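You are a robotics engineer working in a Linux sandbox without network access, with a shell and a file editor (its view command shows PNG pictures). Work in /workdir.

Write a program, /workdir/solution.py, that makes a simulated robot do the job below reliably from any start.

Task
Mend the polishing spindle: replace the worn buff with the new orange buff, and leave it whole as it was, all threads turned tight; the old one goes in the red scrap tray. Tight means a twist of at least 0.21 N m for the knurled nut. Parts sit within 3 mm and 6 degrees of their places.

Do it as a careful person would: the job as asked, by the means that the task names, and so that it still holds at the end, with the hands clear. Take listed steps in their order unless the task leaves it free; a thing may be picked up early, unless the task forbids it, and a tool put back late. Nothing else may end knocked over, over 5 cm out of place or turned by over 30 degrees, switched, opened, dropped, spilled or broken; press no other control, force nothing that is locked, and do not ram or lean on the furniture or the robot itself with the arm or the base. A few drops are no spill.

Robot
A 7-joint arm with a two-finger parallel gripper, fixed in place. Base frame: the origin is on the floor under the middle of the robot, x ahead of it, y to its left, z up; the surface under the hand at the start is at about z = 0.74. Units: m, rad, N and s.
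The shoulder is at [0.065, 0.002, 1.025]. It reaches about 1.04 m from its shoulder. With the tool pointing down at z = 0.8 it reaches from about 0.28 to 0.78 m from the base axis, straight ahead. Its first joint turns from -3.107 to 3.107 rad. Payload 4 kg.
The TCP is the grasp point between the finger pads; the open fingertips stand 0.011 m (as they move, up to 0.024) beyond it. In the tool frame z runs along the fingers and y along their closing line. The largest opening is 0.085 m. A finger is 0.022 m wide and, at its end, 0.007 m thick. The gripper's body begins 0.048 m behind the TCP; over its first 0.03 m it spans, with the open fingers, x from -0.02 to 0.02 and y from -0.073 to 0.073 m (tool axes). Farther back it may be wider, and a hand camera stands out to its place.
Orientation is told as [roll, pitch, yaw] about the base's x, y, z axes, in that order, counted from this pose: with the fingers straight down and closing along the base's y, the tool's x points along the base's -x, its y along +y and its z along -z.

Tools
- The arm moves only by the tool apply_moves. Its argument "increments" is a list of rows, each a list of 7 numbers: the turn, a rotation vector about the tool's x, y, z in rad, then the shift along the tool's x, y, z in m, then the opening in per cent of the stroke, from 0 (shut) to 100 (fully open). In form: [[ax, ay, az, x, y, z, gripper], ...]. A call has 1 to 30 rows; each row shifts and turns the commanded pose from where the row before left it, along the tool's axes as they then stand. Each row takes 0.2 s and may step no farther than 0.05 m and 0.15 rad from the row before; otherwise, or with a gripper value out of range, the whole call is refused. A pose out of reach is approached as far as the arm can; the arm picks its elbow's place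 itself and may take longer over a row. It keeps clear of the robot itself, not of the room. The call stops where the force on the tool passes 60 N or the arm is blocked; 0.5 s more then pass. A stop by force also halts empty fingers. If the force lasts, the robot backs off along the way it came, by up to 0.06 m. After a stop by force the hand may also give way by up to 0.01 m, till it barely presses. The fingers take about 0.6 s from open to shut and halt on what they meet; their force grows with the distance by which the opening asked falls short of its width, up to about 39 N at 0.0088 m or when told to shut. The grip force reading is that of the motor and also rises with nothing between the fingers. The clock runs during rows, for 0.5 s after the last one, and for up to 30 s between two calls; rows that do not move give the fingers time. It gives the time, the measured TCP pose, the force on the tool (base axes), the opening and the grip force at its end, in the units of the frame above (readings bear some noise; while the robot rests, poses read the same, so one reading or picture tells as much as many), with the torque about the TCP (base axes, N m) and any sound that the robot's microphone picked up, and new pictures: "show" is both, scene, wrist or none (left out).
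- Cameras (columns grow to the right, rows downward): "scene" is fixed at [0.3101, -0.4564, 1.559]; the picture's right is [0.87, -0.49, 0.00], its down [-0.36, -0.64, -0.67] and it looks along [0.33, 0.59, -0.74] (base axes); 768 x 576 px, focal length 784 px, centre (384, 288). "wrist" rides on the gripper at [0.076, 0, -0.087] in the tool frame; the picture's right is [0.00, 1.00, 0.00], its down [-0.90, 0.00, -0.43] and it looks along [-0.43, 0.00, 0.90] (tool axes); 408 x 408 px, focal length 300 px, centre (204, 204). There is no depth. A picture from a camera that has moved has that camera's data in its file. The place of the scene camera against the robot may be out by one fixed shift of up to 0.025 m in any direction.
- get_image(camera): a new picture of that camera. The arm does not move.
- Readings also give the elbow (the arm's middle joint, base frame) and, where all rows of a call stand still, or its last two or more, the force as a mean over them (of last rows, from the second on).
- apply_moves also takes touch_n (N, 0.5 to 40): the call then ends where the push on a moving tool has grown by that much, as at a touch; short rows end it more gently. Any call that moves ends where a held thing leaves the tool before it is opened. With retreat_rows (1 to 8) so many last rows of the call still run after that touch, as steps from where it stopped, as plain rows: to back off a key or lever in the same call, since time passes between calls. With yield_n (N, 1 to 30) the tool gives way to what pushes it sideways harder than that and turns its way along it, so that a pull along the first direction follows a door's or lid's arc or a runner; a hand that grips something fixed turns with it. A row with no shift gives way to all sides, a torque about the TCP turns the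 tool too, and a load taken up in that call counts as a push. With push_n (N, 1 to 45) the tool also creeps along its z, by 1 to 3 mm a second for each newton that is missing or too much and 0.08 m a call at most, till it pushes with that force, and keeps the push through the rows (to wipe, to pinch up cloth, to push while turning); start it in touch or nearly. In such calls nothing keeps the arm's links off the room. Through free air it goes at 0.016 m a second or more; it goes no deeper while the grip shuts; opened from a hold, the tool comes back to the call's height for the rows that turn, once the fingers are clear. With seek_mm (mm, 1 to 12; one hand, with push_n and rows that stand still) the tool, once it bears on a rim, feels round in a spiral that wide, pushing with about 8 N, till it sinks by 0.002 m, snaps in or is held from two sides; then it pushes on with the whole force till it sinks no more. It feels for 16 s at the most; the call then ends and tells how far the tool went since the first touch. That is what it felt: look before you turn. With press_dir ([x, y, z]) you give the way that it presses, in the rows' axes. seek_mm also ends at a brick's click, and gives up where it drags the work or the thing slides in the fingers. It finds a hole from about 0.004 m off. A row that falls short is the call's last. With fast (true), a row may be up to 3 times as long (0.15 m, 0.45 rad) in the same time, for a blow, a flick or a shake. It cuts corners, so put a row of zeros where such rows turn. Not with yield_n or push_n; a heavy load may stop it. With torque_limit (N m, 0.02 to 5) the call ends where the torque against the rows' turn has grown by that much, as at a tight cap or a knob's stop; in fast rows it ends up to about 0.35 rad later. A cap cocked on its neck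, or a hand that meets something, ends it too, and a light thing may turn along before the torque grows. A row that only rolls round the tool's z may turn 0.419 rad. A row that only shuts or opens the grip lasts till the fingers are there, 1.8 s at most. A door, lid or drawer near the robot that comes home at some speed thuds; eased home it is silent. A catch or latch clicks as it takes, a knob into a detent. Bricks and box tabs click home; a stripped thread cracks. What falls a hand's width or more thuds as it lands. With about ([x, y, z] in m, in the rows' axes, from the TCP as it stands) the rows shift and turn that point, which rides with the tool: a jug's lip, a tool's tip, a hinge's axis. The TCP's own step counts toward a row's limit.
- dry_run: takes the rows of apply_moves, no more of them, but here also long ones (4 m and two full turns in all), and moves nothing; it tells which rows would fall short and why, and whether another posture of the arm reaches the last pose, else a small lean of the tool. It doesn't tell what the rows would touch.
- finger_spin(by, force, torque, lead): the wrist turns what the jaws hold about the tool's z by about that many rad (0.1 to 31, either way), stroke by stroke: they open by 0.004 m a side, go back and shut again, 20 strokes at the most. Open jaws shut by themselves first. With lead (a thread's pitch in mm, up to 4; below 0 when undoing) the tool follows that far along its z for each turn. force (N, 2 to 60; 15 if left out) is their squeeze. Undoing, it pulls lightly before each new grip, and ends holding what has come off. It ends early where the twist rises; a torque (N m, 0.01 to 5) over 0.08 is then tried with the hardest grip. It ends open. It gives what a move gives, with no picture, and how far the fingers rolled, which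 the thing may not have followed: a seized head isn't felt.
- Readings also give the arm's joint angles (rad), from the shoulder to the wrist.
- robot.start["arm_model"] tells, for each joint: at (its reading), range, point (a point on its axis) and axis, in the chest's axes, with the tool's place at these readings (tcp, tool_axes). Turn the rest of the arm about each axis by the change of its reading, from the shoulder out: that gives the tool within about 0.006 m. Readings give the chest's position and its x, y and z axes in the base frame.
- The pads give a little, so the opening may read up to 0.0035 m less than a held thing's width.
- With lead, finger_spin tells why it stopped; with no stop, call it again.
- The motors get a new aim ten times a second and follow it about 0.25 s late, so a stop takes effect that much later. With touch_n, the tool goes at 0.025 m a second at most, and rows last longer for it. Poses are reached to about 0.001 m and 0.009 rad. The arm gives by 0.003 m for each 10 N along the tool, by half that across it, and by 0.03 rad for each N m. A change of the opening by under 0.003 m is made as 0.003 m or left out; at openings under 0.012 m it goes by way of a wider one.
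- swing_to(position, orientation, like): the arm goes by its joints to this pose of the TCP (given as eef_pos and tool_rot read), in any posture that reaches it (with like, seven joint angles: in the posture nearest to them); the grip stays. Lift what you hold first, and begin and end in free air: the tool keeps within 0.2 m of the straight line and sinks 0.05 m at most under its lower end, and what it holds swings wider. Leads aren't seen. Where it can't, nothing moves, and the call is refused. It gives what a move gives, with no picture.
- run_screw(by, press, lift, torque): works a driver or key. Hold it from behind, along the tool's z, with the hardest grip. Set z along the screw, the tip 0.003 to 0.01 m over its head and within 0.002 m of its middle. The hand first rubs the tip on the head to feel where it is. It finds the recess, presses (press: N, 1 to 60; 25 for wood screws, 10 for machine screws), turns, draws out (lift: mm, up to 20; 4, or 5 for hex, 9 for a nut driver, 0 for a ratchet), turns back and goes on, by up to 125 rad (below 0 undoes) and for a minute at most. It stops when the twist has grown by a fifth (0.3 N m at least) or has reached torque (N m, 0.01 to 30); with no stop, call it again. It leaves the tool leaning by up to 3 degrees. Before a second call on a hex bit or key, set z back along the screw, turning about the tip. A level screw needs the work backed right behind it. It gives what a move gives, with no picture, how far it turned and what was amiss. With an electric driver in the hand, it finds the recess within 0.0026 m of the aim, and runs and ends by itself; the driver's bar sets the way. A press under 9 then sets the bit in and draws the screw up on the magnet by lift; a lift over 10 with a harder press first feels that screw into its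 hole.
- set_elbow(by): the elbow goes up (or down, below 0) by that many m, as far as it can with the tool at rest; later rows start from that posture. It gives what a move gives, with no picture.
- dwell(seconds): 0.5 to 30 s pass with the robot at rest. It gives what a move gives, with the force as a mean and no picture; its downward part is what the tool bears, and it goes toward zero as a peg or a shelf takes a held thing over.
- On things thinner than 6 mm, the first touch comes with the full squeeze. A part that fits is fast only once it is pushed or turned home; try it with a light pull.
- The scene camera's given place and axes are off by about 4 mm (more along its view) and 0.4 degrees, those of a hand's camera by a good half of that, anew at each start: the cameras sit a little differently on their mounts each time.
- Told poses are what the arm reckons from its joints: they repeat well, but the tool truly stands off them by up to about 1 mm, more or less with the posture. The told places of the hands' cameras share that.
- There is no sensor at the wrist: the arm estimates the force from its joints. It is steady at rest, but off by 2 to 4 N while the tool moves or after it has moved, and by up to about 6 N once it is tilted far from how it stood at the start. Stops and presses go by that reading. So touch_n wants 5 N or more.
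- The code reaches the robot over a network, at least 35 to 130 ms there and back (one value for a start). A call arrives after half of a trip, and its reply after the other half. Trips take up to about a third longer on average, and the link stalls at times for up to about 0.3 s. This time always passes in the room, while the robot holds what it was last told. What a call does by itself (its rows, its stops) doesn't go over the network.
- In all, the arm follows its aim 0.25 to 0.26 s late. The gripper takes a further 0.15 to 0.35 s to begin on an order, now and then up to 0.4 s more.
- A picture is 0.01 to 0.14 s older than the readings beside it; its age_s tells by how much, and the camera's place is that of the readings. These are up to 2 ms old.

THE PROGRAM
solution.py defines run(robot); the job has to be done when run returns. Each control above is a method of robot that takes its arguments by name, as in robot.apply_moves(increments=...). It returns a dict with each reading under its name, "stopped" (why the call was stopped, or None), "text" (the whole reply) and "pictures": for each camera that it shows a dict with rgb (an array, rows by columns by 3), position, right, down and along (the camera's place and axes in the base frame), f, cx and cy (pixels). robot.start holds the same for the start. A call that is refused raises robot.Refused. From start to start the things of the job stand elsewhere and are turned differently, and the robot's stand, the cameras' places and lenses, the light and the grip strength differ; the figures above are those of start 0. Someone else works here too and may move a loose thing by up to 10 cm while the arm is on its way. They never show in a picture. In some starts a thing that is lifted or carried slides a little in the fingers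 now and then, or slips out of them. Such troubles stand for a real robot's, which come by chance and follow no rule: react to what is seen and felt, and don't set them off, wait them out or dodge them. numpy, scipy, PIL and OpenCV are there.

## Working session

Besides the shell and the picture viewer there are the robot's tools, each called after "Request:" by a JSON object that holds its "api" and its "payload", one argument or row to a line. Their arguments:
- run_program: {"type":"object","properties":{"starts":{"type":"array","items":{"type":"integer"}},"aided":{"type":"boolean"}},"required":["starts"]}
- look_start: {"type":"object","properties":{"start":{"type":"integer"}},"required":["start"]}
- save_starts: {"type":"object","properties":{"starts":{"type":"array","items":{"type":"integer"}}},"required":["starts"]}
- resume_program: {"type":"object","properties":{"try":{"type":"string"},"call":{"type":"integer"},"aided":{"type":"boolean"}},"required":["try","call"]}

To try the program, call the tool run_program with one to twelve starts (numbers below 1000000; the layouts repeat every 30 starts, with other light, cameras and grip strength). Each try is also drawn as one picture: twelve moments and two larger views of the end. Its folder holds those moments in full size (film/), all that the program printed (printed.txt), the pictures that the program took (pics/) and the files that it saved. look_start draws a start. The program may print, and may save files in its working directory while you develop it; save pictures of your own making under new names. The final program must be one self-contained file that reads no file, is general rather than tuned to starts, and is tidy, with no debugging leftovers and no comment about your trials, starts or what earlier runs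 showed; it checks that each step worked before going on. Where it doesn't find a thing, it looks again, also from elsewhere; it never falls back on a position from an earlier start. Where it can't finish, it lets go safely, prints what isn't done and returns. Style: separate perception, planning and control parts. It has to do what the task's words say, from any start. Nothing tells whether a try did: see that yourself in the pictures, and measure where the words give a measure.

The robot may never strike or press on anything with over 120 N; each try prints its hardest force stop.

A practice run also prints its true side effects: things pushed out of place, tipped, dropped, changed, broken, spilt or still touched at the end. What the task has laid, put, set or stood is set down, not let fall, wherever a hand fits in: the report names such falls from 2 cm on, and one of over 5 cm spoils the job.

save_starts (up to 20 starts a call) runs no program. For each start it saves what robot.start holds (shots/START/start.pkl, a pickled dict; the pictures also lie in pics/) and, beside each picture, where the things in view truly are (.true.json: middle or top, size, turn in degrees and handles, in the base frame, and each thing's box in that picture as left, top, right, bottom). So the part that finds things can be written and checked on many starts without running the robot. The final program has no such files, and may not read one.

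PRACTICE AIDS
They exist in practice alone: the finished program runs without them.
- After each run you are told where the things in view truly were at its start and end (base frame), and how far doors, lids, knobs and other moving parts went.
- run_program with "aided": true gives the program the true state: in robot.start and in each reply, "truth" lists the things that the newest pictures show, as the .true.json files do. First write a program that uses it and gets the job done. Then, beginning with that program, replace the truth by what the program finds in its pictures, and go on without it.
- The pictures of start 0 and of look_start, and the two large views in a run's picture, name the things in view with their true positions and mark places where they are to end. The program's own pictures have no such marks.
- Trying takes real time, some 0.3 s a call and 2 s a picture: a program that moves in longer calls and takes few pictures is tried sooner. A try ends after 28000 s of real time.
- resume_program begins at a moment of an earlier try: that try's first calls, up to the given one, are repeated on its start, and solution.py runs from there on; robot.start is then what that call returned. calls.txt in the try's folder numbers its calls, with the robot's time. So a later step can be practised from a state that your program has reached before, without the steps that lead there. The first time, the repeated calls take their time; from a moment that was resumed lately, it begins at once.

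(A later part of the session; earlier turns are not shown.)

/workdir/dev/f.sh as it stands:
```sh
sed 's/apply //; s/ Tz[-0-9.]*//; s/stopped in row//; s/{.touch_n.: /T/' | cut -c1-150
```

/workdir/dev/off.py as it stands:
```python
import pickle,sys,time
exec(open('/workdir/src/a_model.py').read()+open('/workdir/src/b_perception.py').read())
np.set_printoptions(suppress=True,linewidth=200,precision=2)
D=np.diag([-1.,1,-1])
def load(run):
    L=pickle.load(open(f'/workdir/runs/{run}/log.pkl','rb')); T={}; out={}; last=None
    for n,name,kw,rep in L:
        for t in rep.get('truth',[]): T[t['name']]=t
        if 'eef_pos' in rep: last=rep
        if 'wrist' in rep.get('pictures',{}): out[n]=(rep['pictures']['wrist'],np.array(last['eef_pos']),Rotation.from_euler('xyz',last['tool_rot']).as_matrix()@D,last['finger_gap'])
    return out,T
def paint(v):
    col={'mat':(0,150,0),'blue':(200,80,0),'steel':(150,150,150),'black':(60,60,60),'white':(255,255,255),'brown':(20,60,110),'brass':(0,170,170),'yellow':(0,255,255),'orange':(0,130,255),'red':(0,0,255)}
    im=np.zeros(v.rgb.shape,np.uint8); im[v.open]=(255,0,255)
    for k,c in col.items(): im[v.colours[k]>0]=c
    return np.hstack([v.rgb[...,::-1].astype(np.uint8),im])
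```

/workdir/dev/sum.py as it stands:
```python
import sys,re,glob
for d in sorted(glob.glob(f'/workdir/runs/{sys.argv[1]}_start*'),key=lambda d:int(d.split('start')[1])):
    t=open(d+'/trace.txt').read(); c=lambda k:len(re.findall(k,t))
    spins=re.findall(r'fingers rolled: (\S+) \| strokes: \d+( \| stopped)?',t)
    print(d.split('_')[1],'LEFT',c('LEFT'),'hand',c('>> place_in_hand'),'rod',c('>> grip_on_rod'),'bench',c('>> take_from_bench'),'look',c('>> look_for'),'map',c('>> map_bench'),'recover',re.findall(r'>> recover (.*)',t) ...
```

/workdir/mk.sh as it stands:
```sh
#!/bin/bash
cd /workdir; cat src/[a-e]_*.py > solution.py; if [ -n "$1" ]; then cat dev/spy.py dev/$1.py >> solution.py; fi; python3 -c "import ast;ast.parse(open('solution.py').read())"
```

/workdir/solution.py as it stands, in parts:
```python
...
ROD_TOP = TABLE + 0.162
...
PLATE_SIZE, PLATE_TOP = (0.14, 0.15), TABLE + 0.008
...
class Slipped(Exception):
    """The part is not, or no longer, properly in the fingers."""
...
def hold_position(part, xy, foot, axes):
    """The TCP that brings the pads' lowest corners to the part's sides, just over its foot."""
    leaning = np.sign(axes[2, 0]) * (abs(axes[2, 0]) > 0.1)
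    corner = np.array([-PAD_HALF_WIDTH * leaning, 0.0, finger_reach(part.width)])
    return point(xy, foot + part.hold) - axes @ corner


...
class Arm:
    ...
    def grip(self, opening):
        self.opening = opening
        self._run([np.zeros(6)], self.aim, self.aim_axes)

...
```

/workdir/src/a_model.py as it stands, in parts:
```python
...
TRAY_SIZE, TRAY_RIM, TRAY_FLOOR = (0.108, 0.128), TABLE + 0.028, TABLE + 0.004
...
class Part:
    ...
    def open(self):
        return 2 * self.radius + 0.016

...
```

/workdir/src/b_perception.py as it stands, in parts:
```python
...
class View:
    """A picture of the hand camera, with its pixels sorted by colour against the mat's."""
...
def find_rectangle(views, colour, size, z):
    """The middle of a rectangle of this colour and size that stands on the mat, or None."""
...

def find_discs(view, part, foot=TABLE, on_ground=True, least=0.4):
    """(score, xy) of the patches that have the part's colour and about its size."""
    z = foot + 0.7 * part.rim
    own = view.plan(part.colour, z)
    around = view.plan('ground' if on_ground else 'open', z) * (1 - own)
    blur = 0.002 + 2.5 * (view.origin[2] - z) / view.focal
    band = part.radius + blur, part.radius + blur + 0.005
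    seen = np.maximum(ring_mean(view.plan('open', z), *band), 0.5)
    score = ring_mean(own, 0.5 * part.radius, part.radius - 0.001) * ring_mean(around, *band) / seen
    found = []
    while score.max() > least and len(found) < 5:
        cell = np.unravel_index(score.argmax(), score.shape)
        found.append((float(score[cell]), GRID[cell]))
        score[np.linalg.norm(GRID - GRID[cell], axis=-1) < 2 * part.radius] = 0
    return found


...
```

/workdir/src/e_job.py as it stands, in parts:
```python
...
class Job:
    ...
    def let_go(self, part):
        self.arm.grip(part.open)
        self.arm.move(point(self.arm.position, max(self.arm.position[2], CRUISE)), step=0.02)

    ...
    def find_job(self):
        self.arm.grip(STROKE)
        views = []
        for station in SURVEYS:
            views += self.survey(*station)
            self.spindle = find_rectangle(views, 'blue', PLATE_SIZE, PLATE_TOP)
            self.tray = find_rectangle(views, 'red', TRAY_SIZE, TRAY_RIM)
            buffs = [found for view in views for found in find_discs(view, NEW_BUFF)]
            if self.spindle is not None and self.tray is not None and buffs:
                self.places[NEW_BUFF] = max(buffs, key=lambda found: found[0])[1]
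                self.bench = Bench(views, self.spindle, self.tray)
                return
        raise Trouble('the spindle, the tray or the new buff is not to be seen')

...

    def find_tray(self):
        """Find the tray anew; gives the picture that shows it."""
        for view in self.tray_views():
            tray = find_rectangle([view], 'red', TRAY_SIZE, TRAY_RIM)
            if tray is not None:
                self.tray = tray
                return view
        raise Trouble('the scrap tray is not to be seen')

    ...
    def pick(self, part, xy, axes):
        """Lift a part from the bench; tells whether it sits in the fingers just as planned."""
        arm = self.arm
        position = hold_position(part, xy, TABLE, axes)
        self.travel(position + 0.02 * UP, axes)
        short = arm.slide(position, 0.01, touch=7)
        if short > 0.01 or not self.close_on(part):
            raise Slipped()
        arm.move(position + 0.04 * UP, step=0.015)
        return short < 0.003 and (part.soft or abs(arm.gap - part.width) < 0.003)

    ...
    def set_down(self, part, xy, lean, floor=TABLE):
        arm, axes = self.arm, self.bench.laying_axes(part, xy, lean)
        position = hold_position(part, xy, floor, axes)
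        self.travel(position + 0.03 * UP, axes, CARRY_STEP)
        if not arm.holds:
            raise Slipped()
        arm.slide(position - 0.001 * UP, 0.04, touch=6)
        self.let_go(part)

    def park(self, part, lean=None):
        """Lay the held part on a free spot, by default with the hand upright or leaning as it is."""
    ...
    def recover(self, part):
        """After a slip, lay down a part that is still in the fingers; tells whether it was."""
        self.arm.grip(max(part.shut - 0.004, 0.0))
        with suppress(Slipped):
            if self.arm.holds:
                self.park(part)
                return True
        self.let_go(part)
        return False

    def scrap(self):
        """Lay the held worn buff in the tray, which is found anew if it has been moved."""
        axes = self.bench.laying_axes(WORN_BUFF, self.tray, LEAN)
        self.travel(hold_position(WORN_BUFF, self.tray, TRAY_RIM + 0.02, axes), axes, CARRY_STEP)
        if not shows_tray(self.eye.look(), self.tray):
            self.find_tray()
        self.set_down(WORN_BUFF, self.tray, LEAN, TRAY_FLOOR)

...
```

```bash
cd /workdir; cat > dev/o9.py <<'EOF'
exec(open('/workdir/dev/off.py').read())
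import glob
R={z:[] for z in (0,.005,.01)}
for d in sorted(glob.glob('runs/046_start*')+glob.glob('runs/034_start*')):
    run=d.split('/')[-1]; P,T=load(run); ks=sorted(P)[:3]; tint=View(*P[ks[0]],np.zeros(3)).mat_tint
    vs=[View(*P[k],np.zeros(3),tint) for k in ks]
    for z in R:
        t=find_rectangle(vs,'red',TRAY_SIZE,TRAY_RIM-z); R[z].append((t-T['scrap tray']['centre'][:2])*1e3 if t is not None else (np.nan,np.nan))
for z,v in R.items(): v=np.array(v); print(z,v.mean(0),v.std(0),abs(v).max(0))
EOF
python3 dev/o9.py; for s in 30 32 40; do grep -A9 ">> scrap" runs/046_start$s/trace.txt | sh dev/f.sh | cut -c1-130; done
```

```text
0 [-2.   -0.63] [2.25 2.58] [8. 4.]
0.005 [-0.32 -0.42] [2.   2.18] [5. 4.]
0.01 [ 1.42 -0.37] [1.98 2.37] [6. 5.]
>> scrap
#240 t415 n9  p[0.6482, 0.2808, 0.9634] F[-0.1, -1.5, 0.9] g49.0/2.1 worn b[0.651, 0.278, 0.953] t1
#241 t417 n7  p[0.6478, 0.2815, 0.8123] F[-0.9, -0.7, 2.3] g49.0/2.8 worn b[0.651, 0.278, 0.802] t1
>> set_down worn buff [0.651 0.278] 0.7 0.744
#243 t418 n1  p[0.6475, 0.2822, 0.7992] F[-0.8, 0.0, 1.2] g49.0/2.7 worn b[0.651, 0.279, 0.789] t1
#244 t420 n8 T6} p[0.6486, 0.2816, 0.7675] F[0.0, -1.2, 2.8] g49.0/2.2 worn b[0.652, 0.278, 0.757] t1
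>> let_go worn buff
#245 t421 n1  p[0.6483, 0.2816, 0.7671] F[-1.0, -1.1, 1.9] g68.3/0.2 worn b[0.652, 0.278, 0.752] t0
#246 t424 n10  p[0.6495, 0.2807, 0.9646] F[-0.2, -0.2, 1.7] g68.3/0.1 worn b[0.652, 0.278, 0.752] t0
>> see_to_scrap
>> scrap
#269 t456 n9  p[0.7461, 0.1802, 0.9644] F[0.4, 0.2, -0.9] g48.4/1.5 worn b[0.748, 0.177, 0.954] t1
#270 t458 n7  p[0.7463, 0.1815, 0.8121] F[0.6, 0.3, -1.2] g48.4/1.9 worn b[0.748, 0.178, 0.802] t1
>> set_down worn buff [0.749 0.177] 0.7 0.744
#272 t459 n1  p[0.7465, 0.1802, 0.7983] F[-0.5, -0.7, -0.1] g48.4/1.4 worn b[0.749, 0.177, 0.788] t1
#273 t461 n8 T6} p[0.7458, 0.1806, 0.7681] F[0.1, 0.3, 1.2] g48.4/2.3 worn b[0.748, 0.177, 0.758] t1
>> let_go worn buff
#274 t462 n1  p[0.7458, 0.1807, 0.7682] F[0.6, 0.7, 1.8] g68.4/0.0 worn b[0.747, 0.177, 0.752] t0
#275 t465 n10  p[0.7446, 0.1802, 0.9637] F[0.6, 0.2, 0.4] g68.4/0.1 worn b[0.747, 0.177, 0.752] t0
>> see_to_scrap
>> scrap
#239 t416 n10  p[0.6477, 0.1884, 0.9644] F[-1.1, 0.8, -1.2] g47.9/1.8 worn b[0.649, 0.185, 0.953] t2
#240 t418 n7  p[0.6488, 0.1877, 0.8121] F[-1.7, -0.1, -0.2] g47.9/2.0 worn b[0.651, 0.184, 0.801] t2
>> set_down worn buff [0.651 0.184] 0.7 0.744
#242 t419 n1  p[0.6482, 0.1868, 0.7991] F[-1.8, 0.4, 0.4] g47.9/2.0 worn b[0.65, 0.183, 0.788] t2
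#243 t421 n8 T6} p[0.6477, 0.1884, 0.7678] F[-1.6, 1.1, 2.6] g48.4/1.7 worn b[0.65, 0.184, 0.757] t2
>> let_go worn buff
#244 t422 n1  p[0.6476, 0.1883, 0.7673] F[-1.5, 0.8, 0.8] g68.0/0.0 worn b[0.649, 0.184, 0.752] t0
#245 t425 n10  p[0.6483, 0.1878, 0.9641] F[-0.6, 1.7, -0.1] g68.0/0.1 worn b[0.649, 0.184, 0.752] t0
>> see_to_scrap
```

```bash
cd /workdir; python3 - <<'EOF'
def sub(path, old, new, n=1):
    s = open(path).read(); assert s.count(old) == n, (path, old, s.count(old)); open(path, 'w').write(s.replace(old, new))
E='src/e_job.py'; B='src/b_perception.py'
sub(E,'''        """After a slip, lay down a part that is still in the fingers; tells whether it was."""
        self.arm.grip(max(part.shut - 0.004, 0.0))
        with suppress(Slipped):
            if self.arm.holds:
                self.park(part)
                return True
        self.let_go(part)
''','''        """After a slip, lay down a part that is still held clear of the rod; tells whether it was."""
        arm = self.arm
        offset = arm.position - hold_position(part, self.spindle, ROD_TOP, arm.axes)
        if np.linalg.norm(offset[:2]) > 0.015 or offset[2] > 0:
            arm.grip(max(part.shut - 0.004, 0.0))
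            with suppress(Slipped):
                if arm.holds:
                    self.park(part)
                    return True
        self.let_go(part)
''')
sub(E,'''            self.let_go(part)
            raise Slipped()
''','''            raise Slipped()
''')
sub(E,"find_rectangle(views, 'blue', PLATE_SIZE, PLATE_TOP)","find_plate(views)")
sub(E,"find_rectangle(views, 'red', TRAY_SIZE, TRAY_RIM)","find_tray(views)")
sub(E,"find_rectangle([view], 'red', TRAY_SIZE, TRAY_RIM)","find_tray([view])")
sub(E,"def find_tray(self)","def sight_tray(self)")
sub(E,"self.find_tray()","self.sight_tray()",2)
sub(B,'''def find_discs(''','''def find_plate(views):
    return find_rectangle(views, 'blue', PLATE_SIZE, PLATE_TOP)


def find_tray(views):
    """Seen at a slant, the tray's outline runs below its rim on the near side."""
    return find_rectangle(views, 'red', TRAY_SIZE, TRAY_RIM - 0.005)


def find_discs(''')
EOF
sed -i 's/>> find_tray/>> sight_tray/' dev/sum.py; ./mk.sh t1; grep -c "" solution.py; python3 - <<'EOF'
import re,glob,collections
R=collections.defaultdict(list)
for d in sorted(glob.glob('/workdir/runs/046_start*')):
    L=open(d+'/trace.txt').read().split('\n'); cur=None
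    for i,l in enumerate(L):
        m=re.match(r'>> put_on (.*)',l)
        if m: cur=m[1]
        if cur and l.startswith('>> let_go') and i+3<len(L) and 'fit' in L[i+3]:
            R[cur].append(' '.join(L[i+3].split()[-2:]))
for k,v in R.items(): print(k,' | '.join(v))
EOF
```

```text
1217
new buff r25.82 s0.99 | r25.91 s1.00 | r25.69 s1.00 | r25.87 s1.00 | r26.39 s1.00 | r25.76 s1.00 | r25.78 s1.00 | r25.71 s1.00 | r25.90 s1.00 | r25.80 s0.99 | r25.97 s1.00
lower spacer r13.05 s1.00 | r13.33 s0.96 | r13.10 s0.94 | r13.07 s1.00 | r13.46 s1.00 | r13.16 s1.00 | r13.03 s0.74 | r13.13 s0.98 | r13.10 s0.96 | r13.12 s0.99 | r13.13 s0.77
yellow buff r25.89 s1.00 | r25.94 s0.99 | r25.70 s1.00 | r25.95 s0.99 | r26.45 s1.00 | r25.74 s1.00 | r25.77 s1.00 | r25.78 s1.00 | r25.95 s1.00 | r25.77 s1.00 | r25.89 s1.00
upper spacer r13.02 s0.89 | r13.27 s0.94 | r13.09 s0.99 | r12.94 s0.99 | r13.38 s0.96 | r12.88 s1.00 | r12.95 s0.99 | r12.87 s0.94 | r13.06 s0.99 | r13.04 s0.91 | r13.00 s1.00
white buff r25.82 s1.00 | r25.88 s0.99 | r25.64 s0.99 | r25.88 s0.99 | r26.54 s0.99 | r25.72 s0.99 | r25.70 s1.00 | r25.73 s1.00 | r25.83 s1.00 | r25.73 s1.00 | r25.86 s1.00
steel flange r18.74 s0.99 | r18.83 s0.99 | r18.62 s0.98 | r18.88 s1.00 | r19.19 s1.00 | r18.74 s1.00 | r18.72 s0.99 | r18.62 s1.00 | r18.78 s0.99 | r18.62 s0.98 | r18.77 s1.00
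knurled nut r15.97 s0.96 | r16.06 s0.96 | r15.95 s0.86 | r16.09 s0.82 | r16.51 s0.89 | r16.07 s0.80 | r15.73 s0.79 | r15.62 s0.73 | r16.14 s0.82 | r16.05 s0.83 | r16.12 s0.78
tip cap r9.73 s1.00 | r10.07 s1.00 | r9.90 s1.00 | r9.75 s1.00 | r10.24 s1.00 | r9.75 s1.00 | r9.75 s1.00 | r9.94 s1.00 | r9.87 s1.00 | r9.98 s1.00 | r9.84 s1.00
```

```bash
cd /workdir; ls; cat mk.sh; wc -l src/*.py; cat src/a_model.py src/b_perception.py
```

```text
dev
mk.sh
pics
runs
shots
solution.py
src
start0
#!/bin/bash
cd /workdir; cat src/[a-e]_*.py > solution.py; if [ -n "$1" ]; then cat dev/spy.py dev/$1.py >> solution.py; fi; python3 -c "import ast;ast.parse(open('solution.py').read())"
  105 src/a_model.py
  293 src/b_perception.py
  144 src/c_planning.py
  144 src/d_control.py
  480 src/e_job.py
 1166 total
"""Replace the worn buff of the polishing spindle.

The cap is pulled off, the nut is undone and the stack is laid out on the mat. The worn buff goes
in the scrap tray, and the stack is rebuilt on the new buff. Parts are handled with the hand
leaning, so that the rod passes the palm and the hand camera looks straight down at the part.

Sections: the job and the hand, perception, planning, control, the steps of the job.
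Units are m, rad and N, in the base frame.
"""
import re
from contextlib import suppress
from dataclasses import dataclass, replace
from functools import partial

import cv2
import numpy as np
from scipy.spatial.transform import Rotation

# ------------------------------------------------------------------ the job and the hand

TABLE = 0.74
ROD_TOP = TABLE + 0.162
SPINDLE_TOP = TABLE + 0.174
UP = np.array([0.0, 0.0, 1.0])

STROKE = 0.085          # largest opening of the fingers
PAD_HALF_WIDTH = 0.011
LEAN = 0.70             # of the hand from the upright, while it handles a part
CRUISE = SPINDLE_TOP + 0.05
PITCH = 0.0015
THREAD = 0.009          # how far the nut travels from tight to free
CAP_HEIGHT, CAP_CROWN = 0.018, 0.006

PLATE_SIZE, PLATE_TOP = (0.14, 0.15), TABLE + 0.008
TRAY_SIZE, TRAY_RIM, TRAY_FLOOR = (0.108, 0.128), TABLE + 0.028, TABLE + 0.004


@dataclass(frozen=True)
class Part:
    """A round part of the spindle. Heights count from its foot."""
    name: str
    colour: str
    radius: float
    rim: float              # height of the upper edge of its widest circle
    seat: float             # z of its foot on the spindle
    width: float            # between the fingers
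    hold: float = 0.002     # height that the fingers reach down to
    soft: bool = False

    @property
    def open(self):
        return 2 * self.radius + 0.016

    @property
    def shut(self):
        """A buff is held lightly, or its hole would close on the rod."""
        return self.width - 0.0044 if self.soft else 0.0


def buff(name, colour, seat):
    return Part(name, colour, 0.026, 0.016, TABLE + seat, 0.052, soft=True)


def spacer(name, seat):
    return Part(name, 'black', 0.013, 0.014, TABLE + seat, 0.026)


ROD = Part('rod', 'steel', 0.005, 0.0, TABLE + 0.138, 0.010)   # its upper end, above the buffs
CAP = Part('tip cap', 'red', 0.010, 0.014, TABLE + 0.155, 0.020)
NUT = Part('knurled nut', 'brass', 0.015, 0.012, TABLE + 0.141, 0.030)
FLANGE = Part('steel flange', 'steel', 0.019, 0.004, TABLE + 0.128, 0.022, hold=0.006)
STACK = [FLANGE, buff('white buff', 'white', 0.112), spacer('upper spacer', 0.098),
         buff('yellow buff', 'yellow', 0.082), spacer('lower spacer', 0.068)]
WORN_BUFF = buff('worn buff', 'brown', 0.052)
NEW_BUFF = buff('new buff', 'orange', 0.052)


class Trouble(Exception):
    """A step did not work and cannot be put right."""


class Slipped(Exception):
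    """The part is not, or no longer, properly in the fingers."""


def point(xy, z):
    return np.array([xy[0], xy[1], z], float)


def heading(angle):
    return np.array([np.cos(angle), np.sin(angle)])


def bearing(xy):
    return float(np.arctan2(xy[1], xy[0]))


def hand_axes(azimuth, lean):
    """Tool axes with the fingers leaning towards an azimuth, the camera on that side."""
    return Rotation.from_euler('yz', [-lean, azimuth]).as_matrix() @ np.diag([1.0, -1.0, -1.0])


def finger_reach(opening):
    """How far the fingertips stand beyond the TCP: they swing on links."""
    return np.sqrt(0.0572 ** 2 - (opening / 2 - 0.005) ** 2) - 0.033


# ------------------------------------------------------------------ perception

CELL = 0.002
GRID = np.stack(np.meshgrid(np.arange(0.15, 1.05, CELL), np.arange(-0.65, 0.65, CELL),
                            indexing='ij'), axis=-1)


def lifted(xy, z):
    return np.concatenate([xy, np.full(xy.shape[:-1] + (1,), z)], axis=-1)


def circle(count):
    return heading(np.linspace(0, 2 * np.pi, count, endpoint=False)).T


class View:
    """A picture of the hand camera, with its pixels sorted by colour against the mat's."""

    def __init__(self, picture, tcp, tool_axes, gap, camera_shift, mat_tint=None):
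        self.axes = np.array([picture['right'], picture['down'], picture['along']])
        self.origin = np.array(picture['position']) + camera_shift @ self.axes
        self.focal, self.centre = picture['f'], np.array([picture['cx'], picture['cy']]) - 0.5
        self.rgb = cv2.GaussianBlur(np.asarray(picture['rgb'], np.float32), (0, 0), 0.7)
        self.open = self._not_hand(tcp, tool_axes, gap)
        logs = np.log(cv2.GaussianBlur(self.rgb, (0, 0), 0.8) + 4)
        tint = logs[..., [0, 2]] - logs[..., [1]]
        self.mat_tint = self._mat_tint(tint, logs[..., 1], mat_tint)
        self.colours = self._sort_colours(tint - self.mat_tint, logs[..., 1])

    def _not_hand(self, tcp, tool_axes, gap):
        rows, columns = np.indices(self.rgb.shape[:2])
        rays = np.dstack([columns - self.centre[0], rows - self.centre[1],
                          np.full(rows.shape, self.focal)]) @ self.axes @ tool_axes
        eye = (self.origin - tcp) @ tool_axes
        hidden = np.zeros(rows.shape, bool)
        for x in np.linspace(-PAD_HALF_WIDTH, PAD_HALF_WIDTH, 7):
            hit = eye + rays * ((x - eye[0]) / np.minimum(rays[..., :1], -1e-6))
            finger = (hit[..., 2] < finger_reach(gap) + 0.004) & (abs(hit[..., 1]) > gap / 2 - 0.002)
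            hidden |= finger | (hit[..., 2] < -0.048)
        return ~hidden

    def _mat_tint(self, tint, light, known):
        """The commonest tint on the bench, or the one nearest to a known tint."""
        if known is None:
            bench = lifted(GRID[(abs(GRID - [0.55, 0.0]) < [0.2, 0.3]).all(axis=-1)][::9], TABLE)
            usable = (self.open & (light > np.log(50))).astype(np.float32)
            samples = self.sample(tint, bench)[self.sample(usable, bench) > 0.9]
            known = np.median(samples, axis=0)
        near = self.open & (np.linalg.norm(tint - known, axis=-1) < 0.08)
        return np.median(tint[near], axis=0) if near.sum() > 2000 else known

    def _sort_colours(self, tint, light):
        warm, blue = tint[..., 0], tint[..., 1]
        glare = self.rgb[..., 1] > 215
        mat = self.open & ~glare & (np.hypot(warm, blue) < 0.10)
        light = light - (np.median(light[mat]) if mat.any() else np.log(120))
        plain = np.hypot(warm - 0.21, blue - 0.12) < 0.14
        golden = (warm > 0.05) & (warm < 0.62) & (blue < -0.12)
        masks = {
            'mat': mat,
            'blue': np.hypot(warm + 0.03, blue - 0.22) < 0.12,
            'red': (warm > 0.62) & (blue > -0.25) & (light > -2.6),
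            'orange': (warm > 0.54) & (blue < -0.3),
            'yellow': golden & (blue < -0.45),
            'brass': golden | glare,
            'steel': plain | glare,
            'white': (plain & (light > -0.2)) | glare,
            'black': plain & (light < 0.0),
            'brown': (warm > 0.25) & (warm < 0.95) & (blue > -0.6) & (light < -0.45),
        }
        masks['ground'] = masks['mat'] | masks['blue'] | masks['red']
        masks['open'] = self.open
        return {name: (mask & self.open).astype(np.float32) for name, mask in masks.items()}

    def sample(self, image, points):
        """The image's values where these points appear; zero outside the picture."""
        local = (points - self.origin) @ self.axes.T
        pixels = self.centre + self.focal * local[..., :2] / np.maximum(local[..., 2:], 1e-3)
        flat = np.clip(pixels, -10, 5000).astype(np.float32).reshape(-1, points.shape[-2], 2)
        values = cv2.remap(image, flat, None, cv2.INTER_LINEAR)
        return values.reshape(points.shape[:-1] + image.shape[2:])

    def plan(self, colour, z):
        """A colour's mask, laid on the grid at a height."""
        return self.sample(self.colours[colour], lifted(GRID, z))

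    def pixel_size(self, position):
        return np.linalg.norm(position - self.origin) / self.focal

    def contrast(self, points, offsets):
        """The change of colour across points, from side to side, and whether they are in sight."""
        seen = self.sample(self.colours['open'], points + offsets) > 0.9
        step = self.sample(self.rgb, points + offsets) - self.sample(self.rgb, points - offsets)
        return np.linalg.norm(step, axis=-1) * seen, seen

    def share(self, colour, points):
        """The share of the points in sight that have this colour."""
        seen = self.sample(self.colours['open'], points).sum()
        return self.sample(self.colours[colour], points).sum() / max(seen, 5)


def ring_mean(plan, inner, outer):
    span = np.arange(-int(outer / CELL), int(outer / CELL) + 1) * CELL
    distance = np.hypot(*np.meshgrid(span, span))
    kernel = ((distance >= inner) & (distance <= outer)).astype(np.float32)
    return cv2.filter2D(plan, -1, kernel / kernel.sum(), borderType=cv2.BORDER_CONSTANT)


def find_rectangle(views, colour, size, z):
    """The middle of a rectangle of this colour and size that stands on the mat, or None."""
    best, least = None, 0.03
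    for view in views:
        mask = cv2.morphologyEx((view.plan(colour, z) > 0.5).astype(np.uint8), cv2.MORPH_OPEN,
                                np.ones((3, 3), np.uint8))
        mat = view.plan('mat', z)
        for outline in cv2.findContours(mask, cv2.RETR_EXTERNAL, cv2.CHAIN_APPROX_SIMPLE)[0]:
            (column, row), sides, angle = cv2.minAreaRect(outline)
            misfit = np.abs(np.sort(sides) * CELL - size).sum()
            if misfit < least:
                corners = cv2.boxPoints(((column, row), (sides[0] + 12, sides[1] + 12), angle))
                border = cv2.polylines(np.zeros_like(mask), [corners.astype(np.int32)], True, 1)
                if mat[border > 0].mean() > 0.4:
                    best, least = GRID[0, 0] + CELL * np.array([row, column]), misfit
    return best


def find_plate(views):
    return find_rectangle(views, 'blue', PLATE_SIZE, PLATE_TOP)


def find_tray(views):
    """Seen at a slant, the tray's outline runs below its rim on the near side."""
    return find_rectangle(views, 'red', TRAY_SIZE, TRAY_RIM - 0.005)


def find_discs(view, part, foot=TABLE, on_ground=True, least=0.4):
    """(score, xy) of the patches that have the part's colour and about its size."""
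    z = foot + 0.7 * part.rim
    own = view.plan(part.colour, z)
    around = view.plan('ground' if on_ground else 'open', z) * (1 - own)
    blur = 0.002 + 2.5 * (view.origin[2] - z) / view.focal
    band = part.radius + blur, part.radius + blur + 0.005
    seen = np.maximum(ring_mean(view.plan('open', z), *band), 0.5)
    score = ring_mean(own, 0.5 * part.radius, part.radius - 0.001) * ring_mean(around, *band) / seen
    found = []
    while score.max() > least and len(found) < 5:
        cell = np.unravel_index(score.argmax(), score.shape)
        found.append((float(score[cell]), GRID[cell]))
        score[np.linalg.norm(GRID - GRID[cell], axis=-1) < 2 * part.radius] = 0
    return found


def fit_circle(view, guess, z, radius, reach, squeeze=np.eye(2)):
    """Fit a level circle to the picture's edges, within reach of a guess.

    Gives its middle, its radius and the share of its visible length that lies on an edge.
    """
    normals = circle(90) @ squeeze
    pixel = view.pixel_size(point(guess, z))

    def contrast(centres, radii):
        return view.contrast(lifted(centres + radii * normals, z), lifted(pixel * normals, 0.0))

    span = np.arange(-reach, reach + 1e-9, pixel)
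    centres = guess + np.stack(np.meshgrid(span, span), axis=-1).reshape(-1, 1, 2)
    radii = radius * np.array([0.96, 0.98, 1.0, 1.02])
    strength, seen = contrast(centres, radii[:, None, None, None])
    score = np.sqrt(np.minimum(strength, 60)).sum(axis=-1) / np.maximum(seen.sum(axis=-1), 20)
    size, place = np.unravel_index(score.argmax(), score.shape)
    centre, radius = centres[place, 0], radii[size]

    offsets = np.linspace(-2.5, 2.5, 41) * pixel
    for _ in range(2):
        strength, seen = contrast(centre, radius + offsets[:, None, None])
        peak = strength.argmax(axis=0)
        edge = seen.all(axis=0) & (strength.max(axis=0) > 8) & (peak > 0) & (peak < 40)
        if edge.sum() < 10:
            return centre, radius, 0.0
        design = np.column_stack([normals, np.ones(len(normals))])[edge]
        found, weight = offsets[peak[edge]], np.ones(edge.sum())
        for _ in range(8):
            step = np.linalg.solve((design.T * weight) @ design + 0.05 * np.eye(3),
                                   (design.T * weight) @ found)
            misfit = (found - design @ step) / pixel
            weight = 1 / (1 + (misfit / 0.4) ** 2)
        centre, radius = centre + step[:2], radius + step[2]
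    return centre, radius, (abs(misfit) < 0.7).sum() / max(seen.all(axis=0).sum(), 15)


def measure_part(view, part, guess, foot, reach=0.004, squeeze=np.eye(2)):
    """The exact place of an upright part that is seen from above near a guess, or None."""
    z = foot + part.rim
    centre, radius, support = fit_circle(view, guess, z, part.radius, reach, squeeze)
    share = view.share(part.colour, lifted(centre + 0.72 * part.radius * circle(40), z))
    if support > 0.45 and share > 0.6 and abs(radius - part.radius) < 0.0006 + 0.06 * part.radius:
        return centre
    return None


def side_outline(part):
    """Points and outward normals of what is seen from above of a part whose axis lies along x."""
    length, crown = (CAP_HEIGHT, CAP_CROWN) if part is CAP else (part.rim, part.radius)
    ends = [(x, radius * np.cos(angle), radius * np.sin(angle), sign, 0, 0)
            for x, radius, sign in ((0, part.radius, -1), (length, crown, 1))
            for angle in np.arccos(np.linspace(-0.9, 0.9, 10))]
    sides = [(x, sign * part.radius, 0, 0, sign, 0)
             for x in part.rim * np.linspace(0.05, 0.95, 8) for sign in (-1, 1)]
    return np.hsplit(np.array(ends + sides) - [length / 2, 0, 0, 0, 0, 0], 2)


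def measure_lying_part(view, part, guess):
    """The place of a part that lies on its side near a guess and where its top points, or None."""
    z = TABLE + part.radius
    pixel = view.pixel_size(point(guess, z))
    outline, normals = side_outline(part)
    span = np.arange(-0.006, 0.006, 1.5 * pixel)
    centres = lifted(guess + np.stack(np.meshgrid(span, span), axis=-1).reshape(-1, 1, 2), z)
    fits = []
    for top in np.radians(np.arange(0, 360, 5)):
        turn = Rotation.from_euler('z', top).as_matrix().T
        strength, _ = view.contrast(centres + outline @ turn, 1.5 * pixel * normals @ turn)
        score = np.sqrt(np.minimum(strength, 60)).mean(axis=-1)
        place = score.argmax()
        share = view.share(part.colour, centres[place] + 0.7 * outline @ turn)
        fits.append((score[place], top, centres[place, 0, :2], (strength[place] > 15).mean(), share))
    _, top, centre, support, share = max(fits)
    roundness = fit_circle(view, guess, TABLE + part.rim, part.radius, 0.004)[2]
    if support > max(0.7, roundness + 0.2) and share > 0.6:
        return centre, point(heading(top), 0.0)
    return None


def shows_bore(view, xy):
    """Whether the cap stands upside down: it is then darker in the middle than at the brim."""
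    middle, brim = (view.sample(view.rgb, lifted(xy + radius * circle(20), TABLE + CAP.rim)).mean()
                    for radius in (0.003, 0.008))
    return middle < brim


def shows_tray(view, xy):
    """Whether the tray is right below the held part: red close around it, and none farther out."""
    near, far = (view.share('red', lifted(xy + radius * circle(40), TRAY_RIM))
                 for radius in (0.044, 0.09))
    return near > 0.85 and far < 0.05


def examine(view, part, near):
    """The place of a loose part below the camera, and the direction in which its top points."""
    spots = [xy for _, xy in find_discs(view, part, least=0.25) if np.linalg.norm(xy - near) < 0.03]
    for guess in spots:
        if lying := measure_lying_part(view, part, guess):
            return lying
        for foot in TABLE + np.array([0.0, 0.008, 0.016]):      # it may rest on another part
            xy = measure_part(view, part, guess, foot)
            if xy is not None:
                return xy, -UP if part is CAP and shows_bore(view, xy) else UP
    return None, None


def camera_error(sights, z):
    """How far the camera is off its told place, and where each posture of the arm finds a point.

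    sights maps postures to their (view, xy) sightings of the point. The camera's error turns
    with the hand and the point does not, which sets the two apart.
    """
    count = len(sights)
    design, seen = [np.hstack([0.03 * np.eye(3), np.zeros((3, 2 * count))])], [np.zeros(3)]
    for index, sightings in enumerate(sights.values()):
        for view, xy in sightings:
            ray = point(xy, z) - view.origin
            slide = view.axes[:, :2] - np.outer(view.axes[:, 2], ray[:2] / ray[2])
            design.append(np.hstack([-slide.T, np.eye(2, 2 * count, 2 * index)]))
            seen.append(xy)
    solution = np.linalg.lstsq(np.vstack(design), np.concatenate(seen), rcond=None)[0]
    return solution[:3], dict(zip(sights, solution[3:].reshape(count, 2)))


class Eye:
    """The hand camera, with what has been learned about it."""

    def __init__(self, arm):
        self.arm = arm
        self.shift = np.zeros(3)
        self.mat_tint = None

    def look(self):
        arm = self.arm
        picture = arm.robot.get_image(camera='wrist')['pictures']['wrist']
        view = View(picture, arm.position, arm.axes, arm.gap, self.shift, self.mat_tint)
        self.mat_tint = view.mat_tint
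        return view
```

```bash
cd /workdir; cat src/c_planning.py src/d_control.py
```

```text
# ------------------------------------------------------------------ planning

LEFT, RIGHT = -1.2, 1.2     # the hand's azimuth against the bearing, as it comes from either side
FROM_THE_LEFT = np.arange(LEFT, -0.1, 0.2)
SHOULDER = np.array([0.06, 0.0, 1.025])
UPPER_ARM, FOREARM, HAND_LENGTH = 0.421, 0.314, 0.31


def hold_position(part, xy, foot, axes):
    """The TCP that brings the pads' lowest corners to the part's sides, just over its foot."""
    leaning = np.sign(axes[2, 0]) * (abs(axes[2, 0]) > 0.1)
    corner = np.array([-PAD_HALF_WIDTH * leaning, 0.0, finger_reach(part.width)])
    return point(xy, foot + part.hold) - axes @ corner


def arm_margin(position, axes):
    """How well the arm takes a pose, as a length: short of its reach, shoulder and wrist bent."""
    span = position - HAND_LENGTH * axes[:, 2] - SHOULDER
    length = np.linalg.norm(span)
    margin = min(length - 0.27, 0.725 - length, np.linalg.norm(span - UPPER_ARM * UP) - FOREARM)
    if margin > 0:
        bend = np.arccos((length ** 2 + FOREARM ** 2 - UPPER_ARM ** 2) / (2 * length * FOREARM))
        slope = np.arcsin(span[2] / length) - bend
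        forearm = point(np.cos(slope) * heading(bearing(span)), np.sin(slope))
        margin = min(margin, 0.1 * (np.arccos(forearm @ axes[:, 2]) - 0.2))
    return margin


def spindle_clearance(position, axes, opening, spindle):
    """The least distance between the hand and the spindle, both taken as rounded shapes."""
    side = opening / 2
    balls = np.array([(0, sign * y, z, r) for sign in (-1, 1) for y, z, r in
                      ((side + 0.004, 0.01, 0.012), (side + 0.012, -0.025, 0.02),
                       (0.045, -0.06, 0.028))]
                     + [(0, 0, -z, 0.055) for z in (0.11, 0.16, 0.21, 0.26, 0.31)]
                     + [(0.076, 0, -0.09, 0.035)])
    centres = position + balls[:, :3] @ axes.T
    distance = np.linalg.norm(centres[:, :2] - spindle, axis=1)
    return min((np.hypot(np.maximum(distance - radius, 0), np.maximum(centres[:, 2] - top, 0))
                - balls[:, 3]).min() for radius, top in ((0.027, SPINDLE_TOP), (0.042, TABLE + 0.03)))


def cells_near(xy, radius):
    return np.linalg.norm(GRID - xy, axis=-1) < radius


def distance_to_edge(mask):
    return cv2.distanceTransform(mask.astype(np.uint8), cv2.DIST_L2, 5) * CELL


class Bench:
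    """Which places of the mat are free, and how the hand can get at them."""

    def __init__(self, views, spindle, tray):
        self.spindle = spindle
        mat = np.max([view.plan('mat', TABLE) for view in views], axis=0) > 0.5
        self.free = cv2.medianBlur(mat.astype(np.uint8), 3)
        outlines = cv2.findContours(self.free, cv2.RETR_EXTERNAL, cv2.CHAIN_APPROX_SIMPLE)[0]
        hull = cv2.convexHull(max(outlines, key=cv2.contourArea))
        self.extent = cv2.fillConvexPoly(np.zeros_like(self.free), hull, 1) > 0
        other = self.extent & ~mat & ~cells_near(spindle, 0.1) & ~cells_near(tray, 0.085)
        self.bulky = distance_to_edge(other) > 0.036

    def surrounds(self, xy):
        """Whether a place lies on the mat or at its edge, clear of bulky things."""
        return self.extent[cells_near(xy, 0.025)].any() and not self.bulky[cells_near(xy, 0.08)].any()

    def mark(self, xy, radius, free):
        self.free[cells_near(xy, radius)] = free

    def _margin(self, part, xy, axes):
        position = hold_position(part, xy, TABLE, axes)
        return min(arm_margin(position, axes), arm_margin(point(position, CRUISE), axes),
                   spindle_clearance(position, axes, part.open, self.spindle))

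    def free_spot(self, part, leans, spares=(0.045, 0.03)):
        """The nearest place to the spindle where the hand can handle the part at these leans."""
        room = distance_to_edge(self.free)[::4, ::4]
        for spare in spares:
            spots = GRID[::4, ::4][room > part.radius + spare]
            nearby = self.spindle + [-0.1, 0.12]
            for xy in spots[np.argsort(np.linalg.norm(spots - nearby, axis=1))]:
                if all(self._margin(part, xy, hand_axes(bearing(xy) + LEFT, lean)) > 0.025
                       for lean in leans):
                    return xy
        raise Trouble(f'there is no room on the mat for the {part.name}')

    def laying_axes(self, part, xy, lean):
        """The hand's axes for laying a part down: from as far to the left as the arm likes."""
        return max((hand_axes(bearing(xy) + side, lean) for side in FROM_THE_LEFT),
                   key=lambda axes: min(self._margin(part, xy, axes), 0.025))

    def taking_axes(self, part, xy):
        """The leaning hand's axes that give arm and fingers most room at a part, or None."""
        self.mark(xy, part.radius + 0.014, True)
        room = distance_to_edge(self.free)

        def merit(side):
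            axes = hand_axes(bearing(xy) + side, LEAN)
            tips = [xy + sign * (part.open / 2 + 0.006) * axes[:2, 1] - back * axes[:2, 2]
                    for sign in (-1, 1) for back in (0.0, 0.02)]
            cells = np.clip(np.round((tips - GRID[0, 0]) / CELL), 0, np.array(room.shape) - 1)
            finger_room = room[tuple(cells.astype(int).T)].min()
            return (3 * min(self._margin(part, xy, axes), 0.025) + min(finger_room, 0.022)
                    - 0.002 * abs(abs(side) - RIGHT) - 0.001 * (side > 0))

        axes = hand_axes(bearing(xy) + max(np.arange(-1.6, 1.61, 0.1), key=merit), LEAN)
        return axes if self._margin(part, xy, axes) > -0.005 else None

    def tipping_axes(self, part, xy, top):
        """The upright hand's axes across a toppled part, facing its top if the wrist can, or None."""
        axes = hand_axes(bearing(-top if top[:2] @ heading(bearing(xy)) < -0.6 else top), 0.0)
        return axes if self._margin(part, xy, axes) > 0 else None


def side_of(position, axes):
    """Below zero where the hand comes from the left, above zero where it comes from the right."""
    return np.sin(bearing(axes[:2, 0]) - bearing(position))


def outlook(xy, back):
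    """A pose from which the camera sees a place, past whatever the fingers hold."""
    poses = [(point(xy - back * heading(azimuth), CRUISE + 0.04), hand_axes(azimuth, LEAN))
             for azimuth in bearing(xy) + FROM_THE_LEFT]
    return max(poses, key=lambda pose: min(arm_margin(*pose), 0.025))


def route(position, axes, goal, goal_axes):
    """Waypoints that pass over the spindle. The hand changes sides standing nearly upright."""
    if np.linalg.norm((goal - position)[:2]) < 0.03 and np.allclose(axes, goal_axes, atol=0.05):
        return [(goal, goal_axes)]
    waypoints = []
    if position[2] < CRUISE - 0.005:
        waypoints.append((point(position, CRUISE), axes))
    if side_of(position, axes) * side_of(goal, goal_axes) < -0.02:
        middle = (position[:2] + goal[:2]) / 2
        radius = np.clip(np.linalg.norm(middle), 0.55, 0.62)
        waypoints.append((point(radius * heading(bearing(middle)), CRUISE + 0.02),
                          hand_axes(bearing(middle), 0.1)))
    if goal[2] < CRUISE - 0.005:
        waypoints.append((point(goal, CRUISE), goal_axes))
    return waypoints + [(goal, goal_axes)]


# ------------------------------------------------------------------ control

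class Arm:
    """Moves in the base frame, on top of the robot's rows in tool axes."""

    DOWNWARD = np.diag([-1.0, 1.0, -1.0])   # the tool's axes at zero roll, pitch and yaw

    def __init__(self, robot):
        self.robot = robot
        self.reading = robot.start
        self.opening = STROKE
        self.aim, self.aim_axes = self.position, self.axes

    @property
    def position(self):
        return np.array(self.reading['eef_pos'])

    @property
    def axes(self):
        return Rotation.from_euler('xyz', self.reading['tool_rot']).as_matrix() @ self.DOWNWARD

    @property
    def gap(self):
        return self.reading['finger_gap']

    @property
    def holds(self):
        """Whether the fingers press on something thicker than the rod."""
        return self.reading['finger_force'] > 0.4 and self.gap > ROD.width + 0.001

    def heard(self, sound):
        return sound in self.reading['text']

    def _send(self, rows, **options):
        per_cent = float(np.clip(100 * self.opening / STROKE, 0, 100))
        increments = [[*map(float, row), per_cent] for row in rows]
        self.reading = self.robot.apply_moves(increments=increments, **{'show': 'none', **options})
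        return self.reading['stopped']

    def _rows(self, waypoints, step, turn_step=0.14):
        rows, position, axes = [], self.aim, self.aim_axes
        for goal, goal_axes in waypoints:
            turn = Rotation.from_matrix(axes.T @ goal_axes).as_rotvec()
            shift = goal - position
            count = int(max(np.linalg.norm(shift) / step, np.linalg.norm(turn) / turn_step)) + 1
            for _ in range(count):
                rows.append([*(turn / count), *(axes.T @ shift / count)])
                axes = axes @ Rotation.from_rotvec(turn / count).as_matrix()
            position = goal
        return rows

    def _run(self, rows, goal, goal_axes, **options):
        for first in range(0, len(rows), 30):
            stopped = self._send(rows[first:first + 30], **options)
            if stopped:
                self.aim, self.aim_axes = self.position, self.axes
                return stopped
        self.aim, self.aim_axes = goal, goal_axes
        return None

    def push(self, position, axes=None, step=0.002, **options):
        """Move where something may resist; tells why the robot stopped, or None."""
        axes = self.aim_axes if axes is None else axes
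        return self._run(self._rows([(position, axes)], step), position, axes, **options)

    def roll(self, angle, step=0.3, **options):
        """Turn the upright hand, anticlockwise as seen from above; tells why it stopped."""
        count = int(abs(angle) / step) + 1
        axes = self.aim_axes @ Rotation.from_euler('z', -angle).as_matrix()
        return self._run([[0, 0, -angle / count, 0, 0, 0]] * count, self.aim, axes, **options)

    def move(self, position, axes=None, step=0.04):
        """Move through free air."""
        axes = self.aim_axes if axes is None else axes
        for _ in range(3):
            stopped = self.push(position, axes, step)
            if not stopped:
                break
            if 'left the tool' not in stopped:
                raise Trouble(f'the arm was stopped: {stopped}')
            if not self.holds:
                raise Slipped()
        # The rows count from the robot's own aim, which is only known through the readings.
        error = Rotation.from_matrix(axes.T @ self.axes).as_rotvec()
        self.aim = position + 0.6 * (self.position - position)
        self.aim_axes = axes @ Rotation.from_rotvec(0.6 * error).as_matrix()
        if np.linalg.norm(self.position - position) > 0.02:
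            raise Trouble(f'the arm does not reach {np.round(position, 3)}')

    def slide(self, position, stage=0.012, touch=9):
        """Go straight up or down, steering back onto the line at each stage.

        The joints stick when they stand, so the hand is placed best while it moves.
        Tells how far short of the goal something was felt.
        """
        stalls = 0
        while abs(position[2] - self.position[2]) > 0.0012 and stalls < 3:
            before = self.position[2]
            goal = self.aim + np.clip(position - self.position, -stage, stage) * [0.5, 0.5, 1.0]
            goal[:2] = np.clip(goal[:2], position[:2] - 0.003, position[:2] + 0.003)
            stopped = self.push(goal, step=0.004, touch_n=touch)
            headway = abs(self.position[2] - before)
            if stopped and 'left the tool' not in stopped and headway < 0.002:
                break
            stalls = stalls + 1 if headway < 0.001 else 0
        return abs(position[2] - self.position[2])

    def grip(self, opening):
        self.opening = opening
        self._run([np.zeros(6)], self.aim, self.aim_axes)

    def fingers_rest(self):
        """Wait a moment; tells whether the fingers stood still and pressed lightly all the while."""
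        first = self.reading
        self.grip(self.opening)
        return (abs(self.gap - first['finger_gap']) < 0.0008
                and all(r['finger_force'] < 8 and not r['stopped'] for r in (first, self.reading)))

    def spin(self, angle, force, torque):
        """Turn a nut clockwise, stroke by stroke; tells how far, and whether the twist was reached."""
        self.reading = self.robot.finger_spin(by=angle, force=force, torque=torque, lead=1000 * PITCH)
        self.aim, self.aim_axes, self.opening = self.position, self.axes, self.gap
        rolled = re.search(r'fingers rolled: (\S+)', self.reading['text'])
        return float(rolled[1]) if rolled else 0.0, 'rose to the torque' in self.reading['text']

    def unwind(self, turn=0.0):
        """Roll the upright hand back, the way it came, to an azimuth against the bearing."""
        wrist = self.reading['joint angles'][6]
        ahead = bearing(self.axes[:2, 0]) - bearing(self.position) - wrist
        self.roll(turn - wrist - np.arctan2(np.sin(ahead), np.cos(ahead)), step=0.4)

    def swing(self, position, axes):
        """Go by the joints to a pose, with the elbow up and the wrist in mid range."""
        angles = Rotation.from_matrix(axes @ self.DOWNWARD.T).as_euler('xyz')
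        like = [bearing(position), 0.2, 0.0, 1.4, 0.0, 1.4, 0.0]
        try:
            self.reading = self.robot.swing_to(
                position=position.tolist(), orientation=angles.tolist(), like=like)
        except self.robot.Refused:
            return False
        self.aim, self.aim_axes = self.position, self.axes
        return not self.reading['stopped']
```

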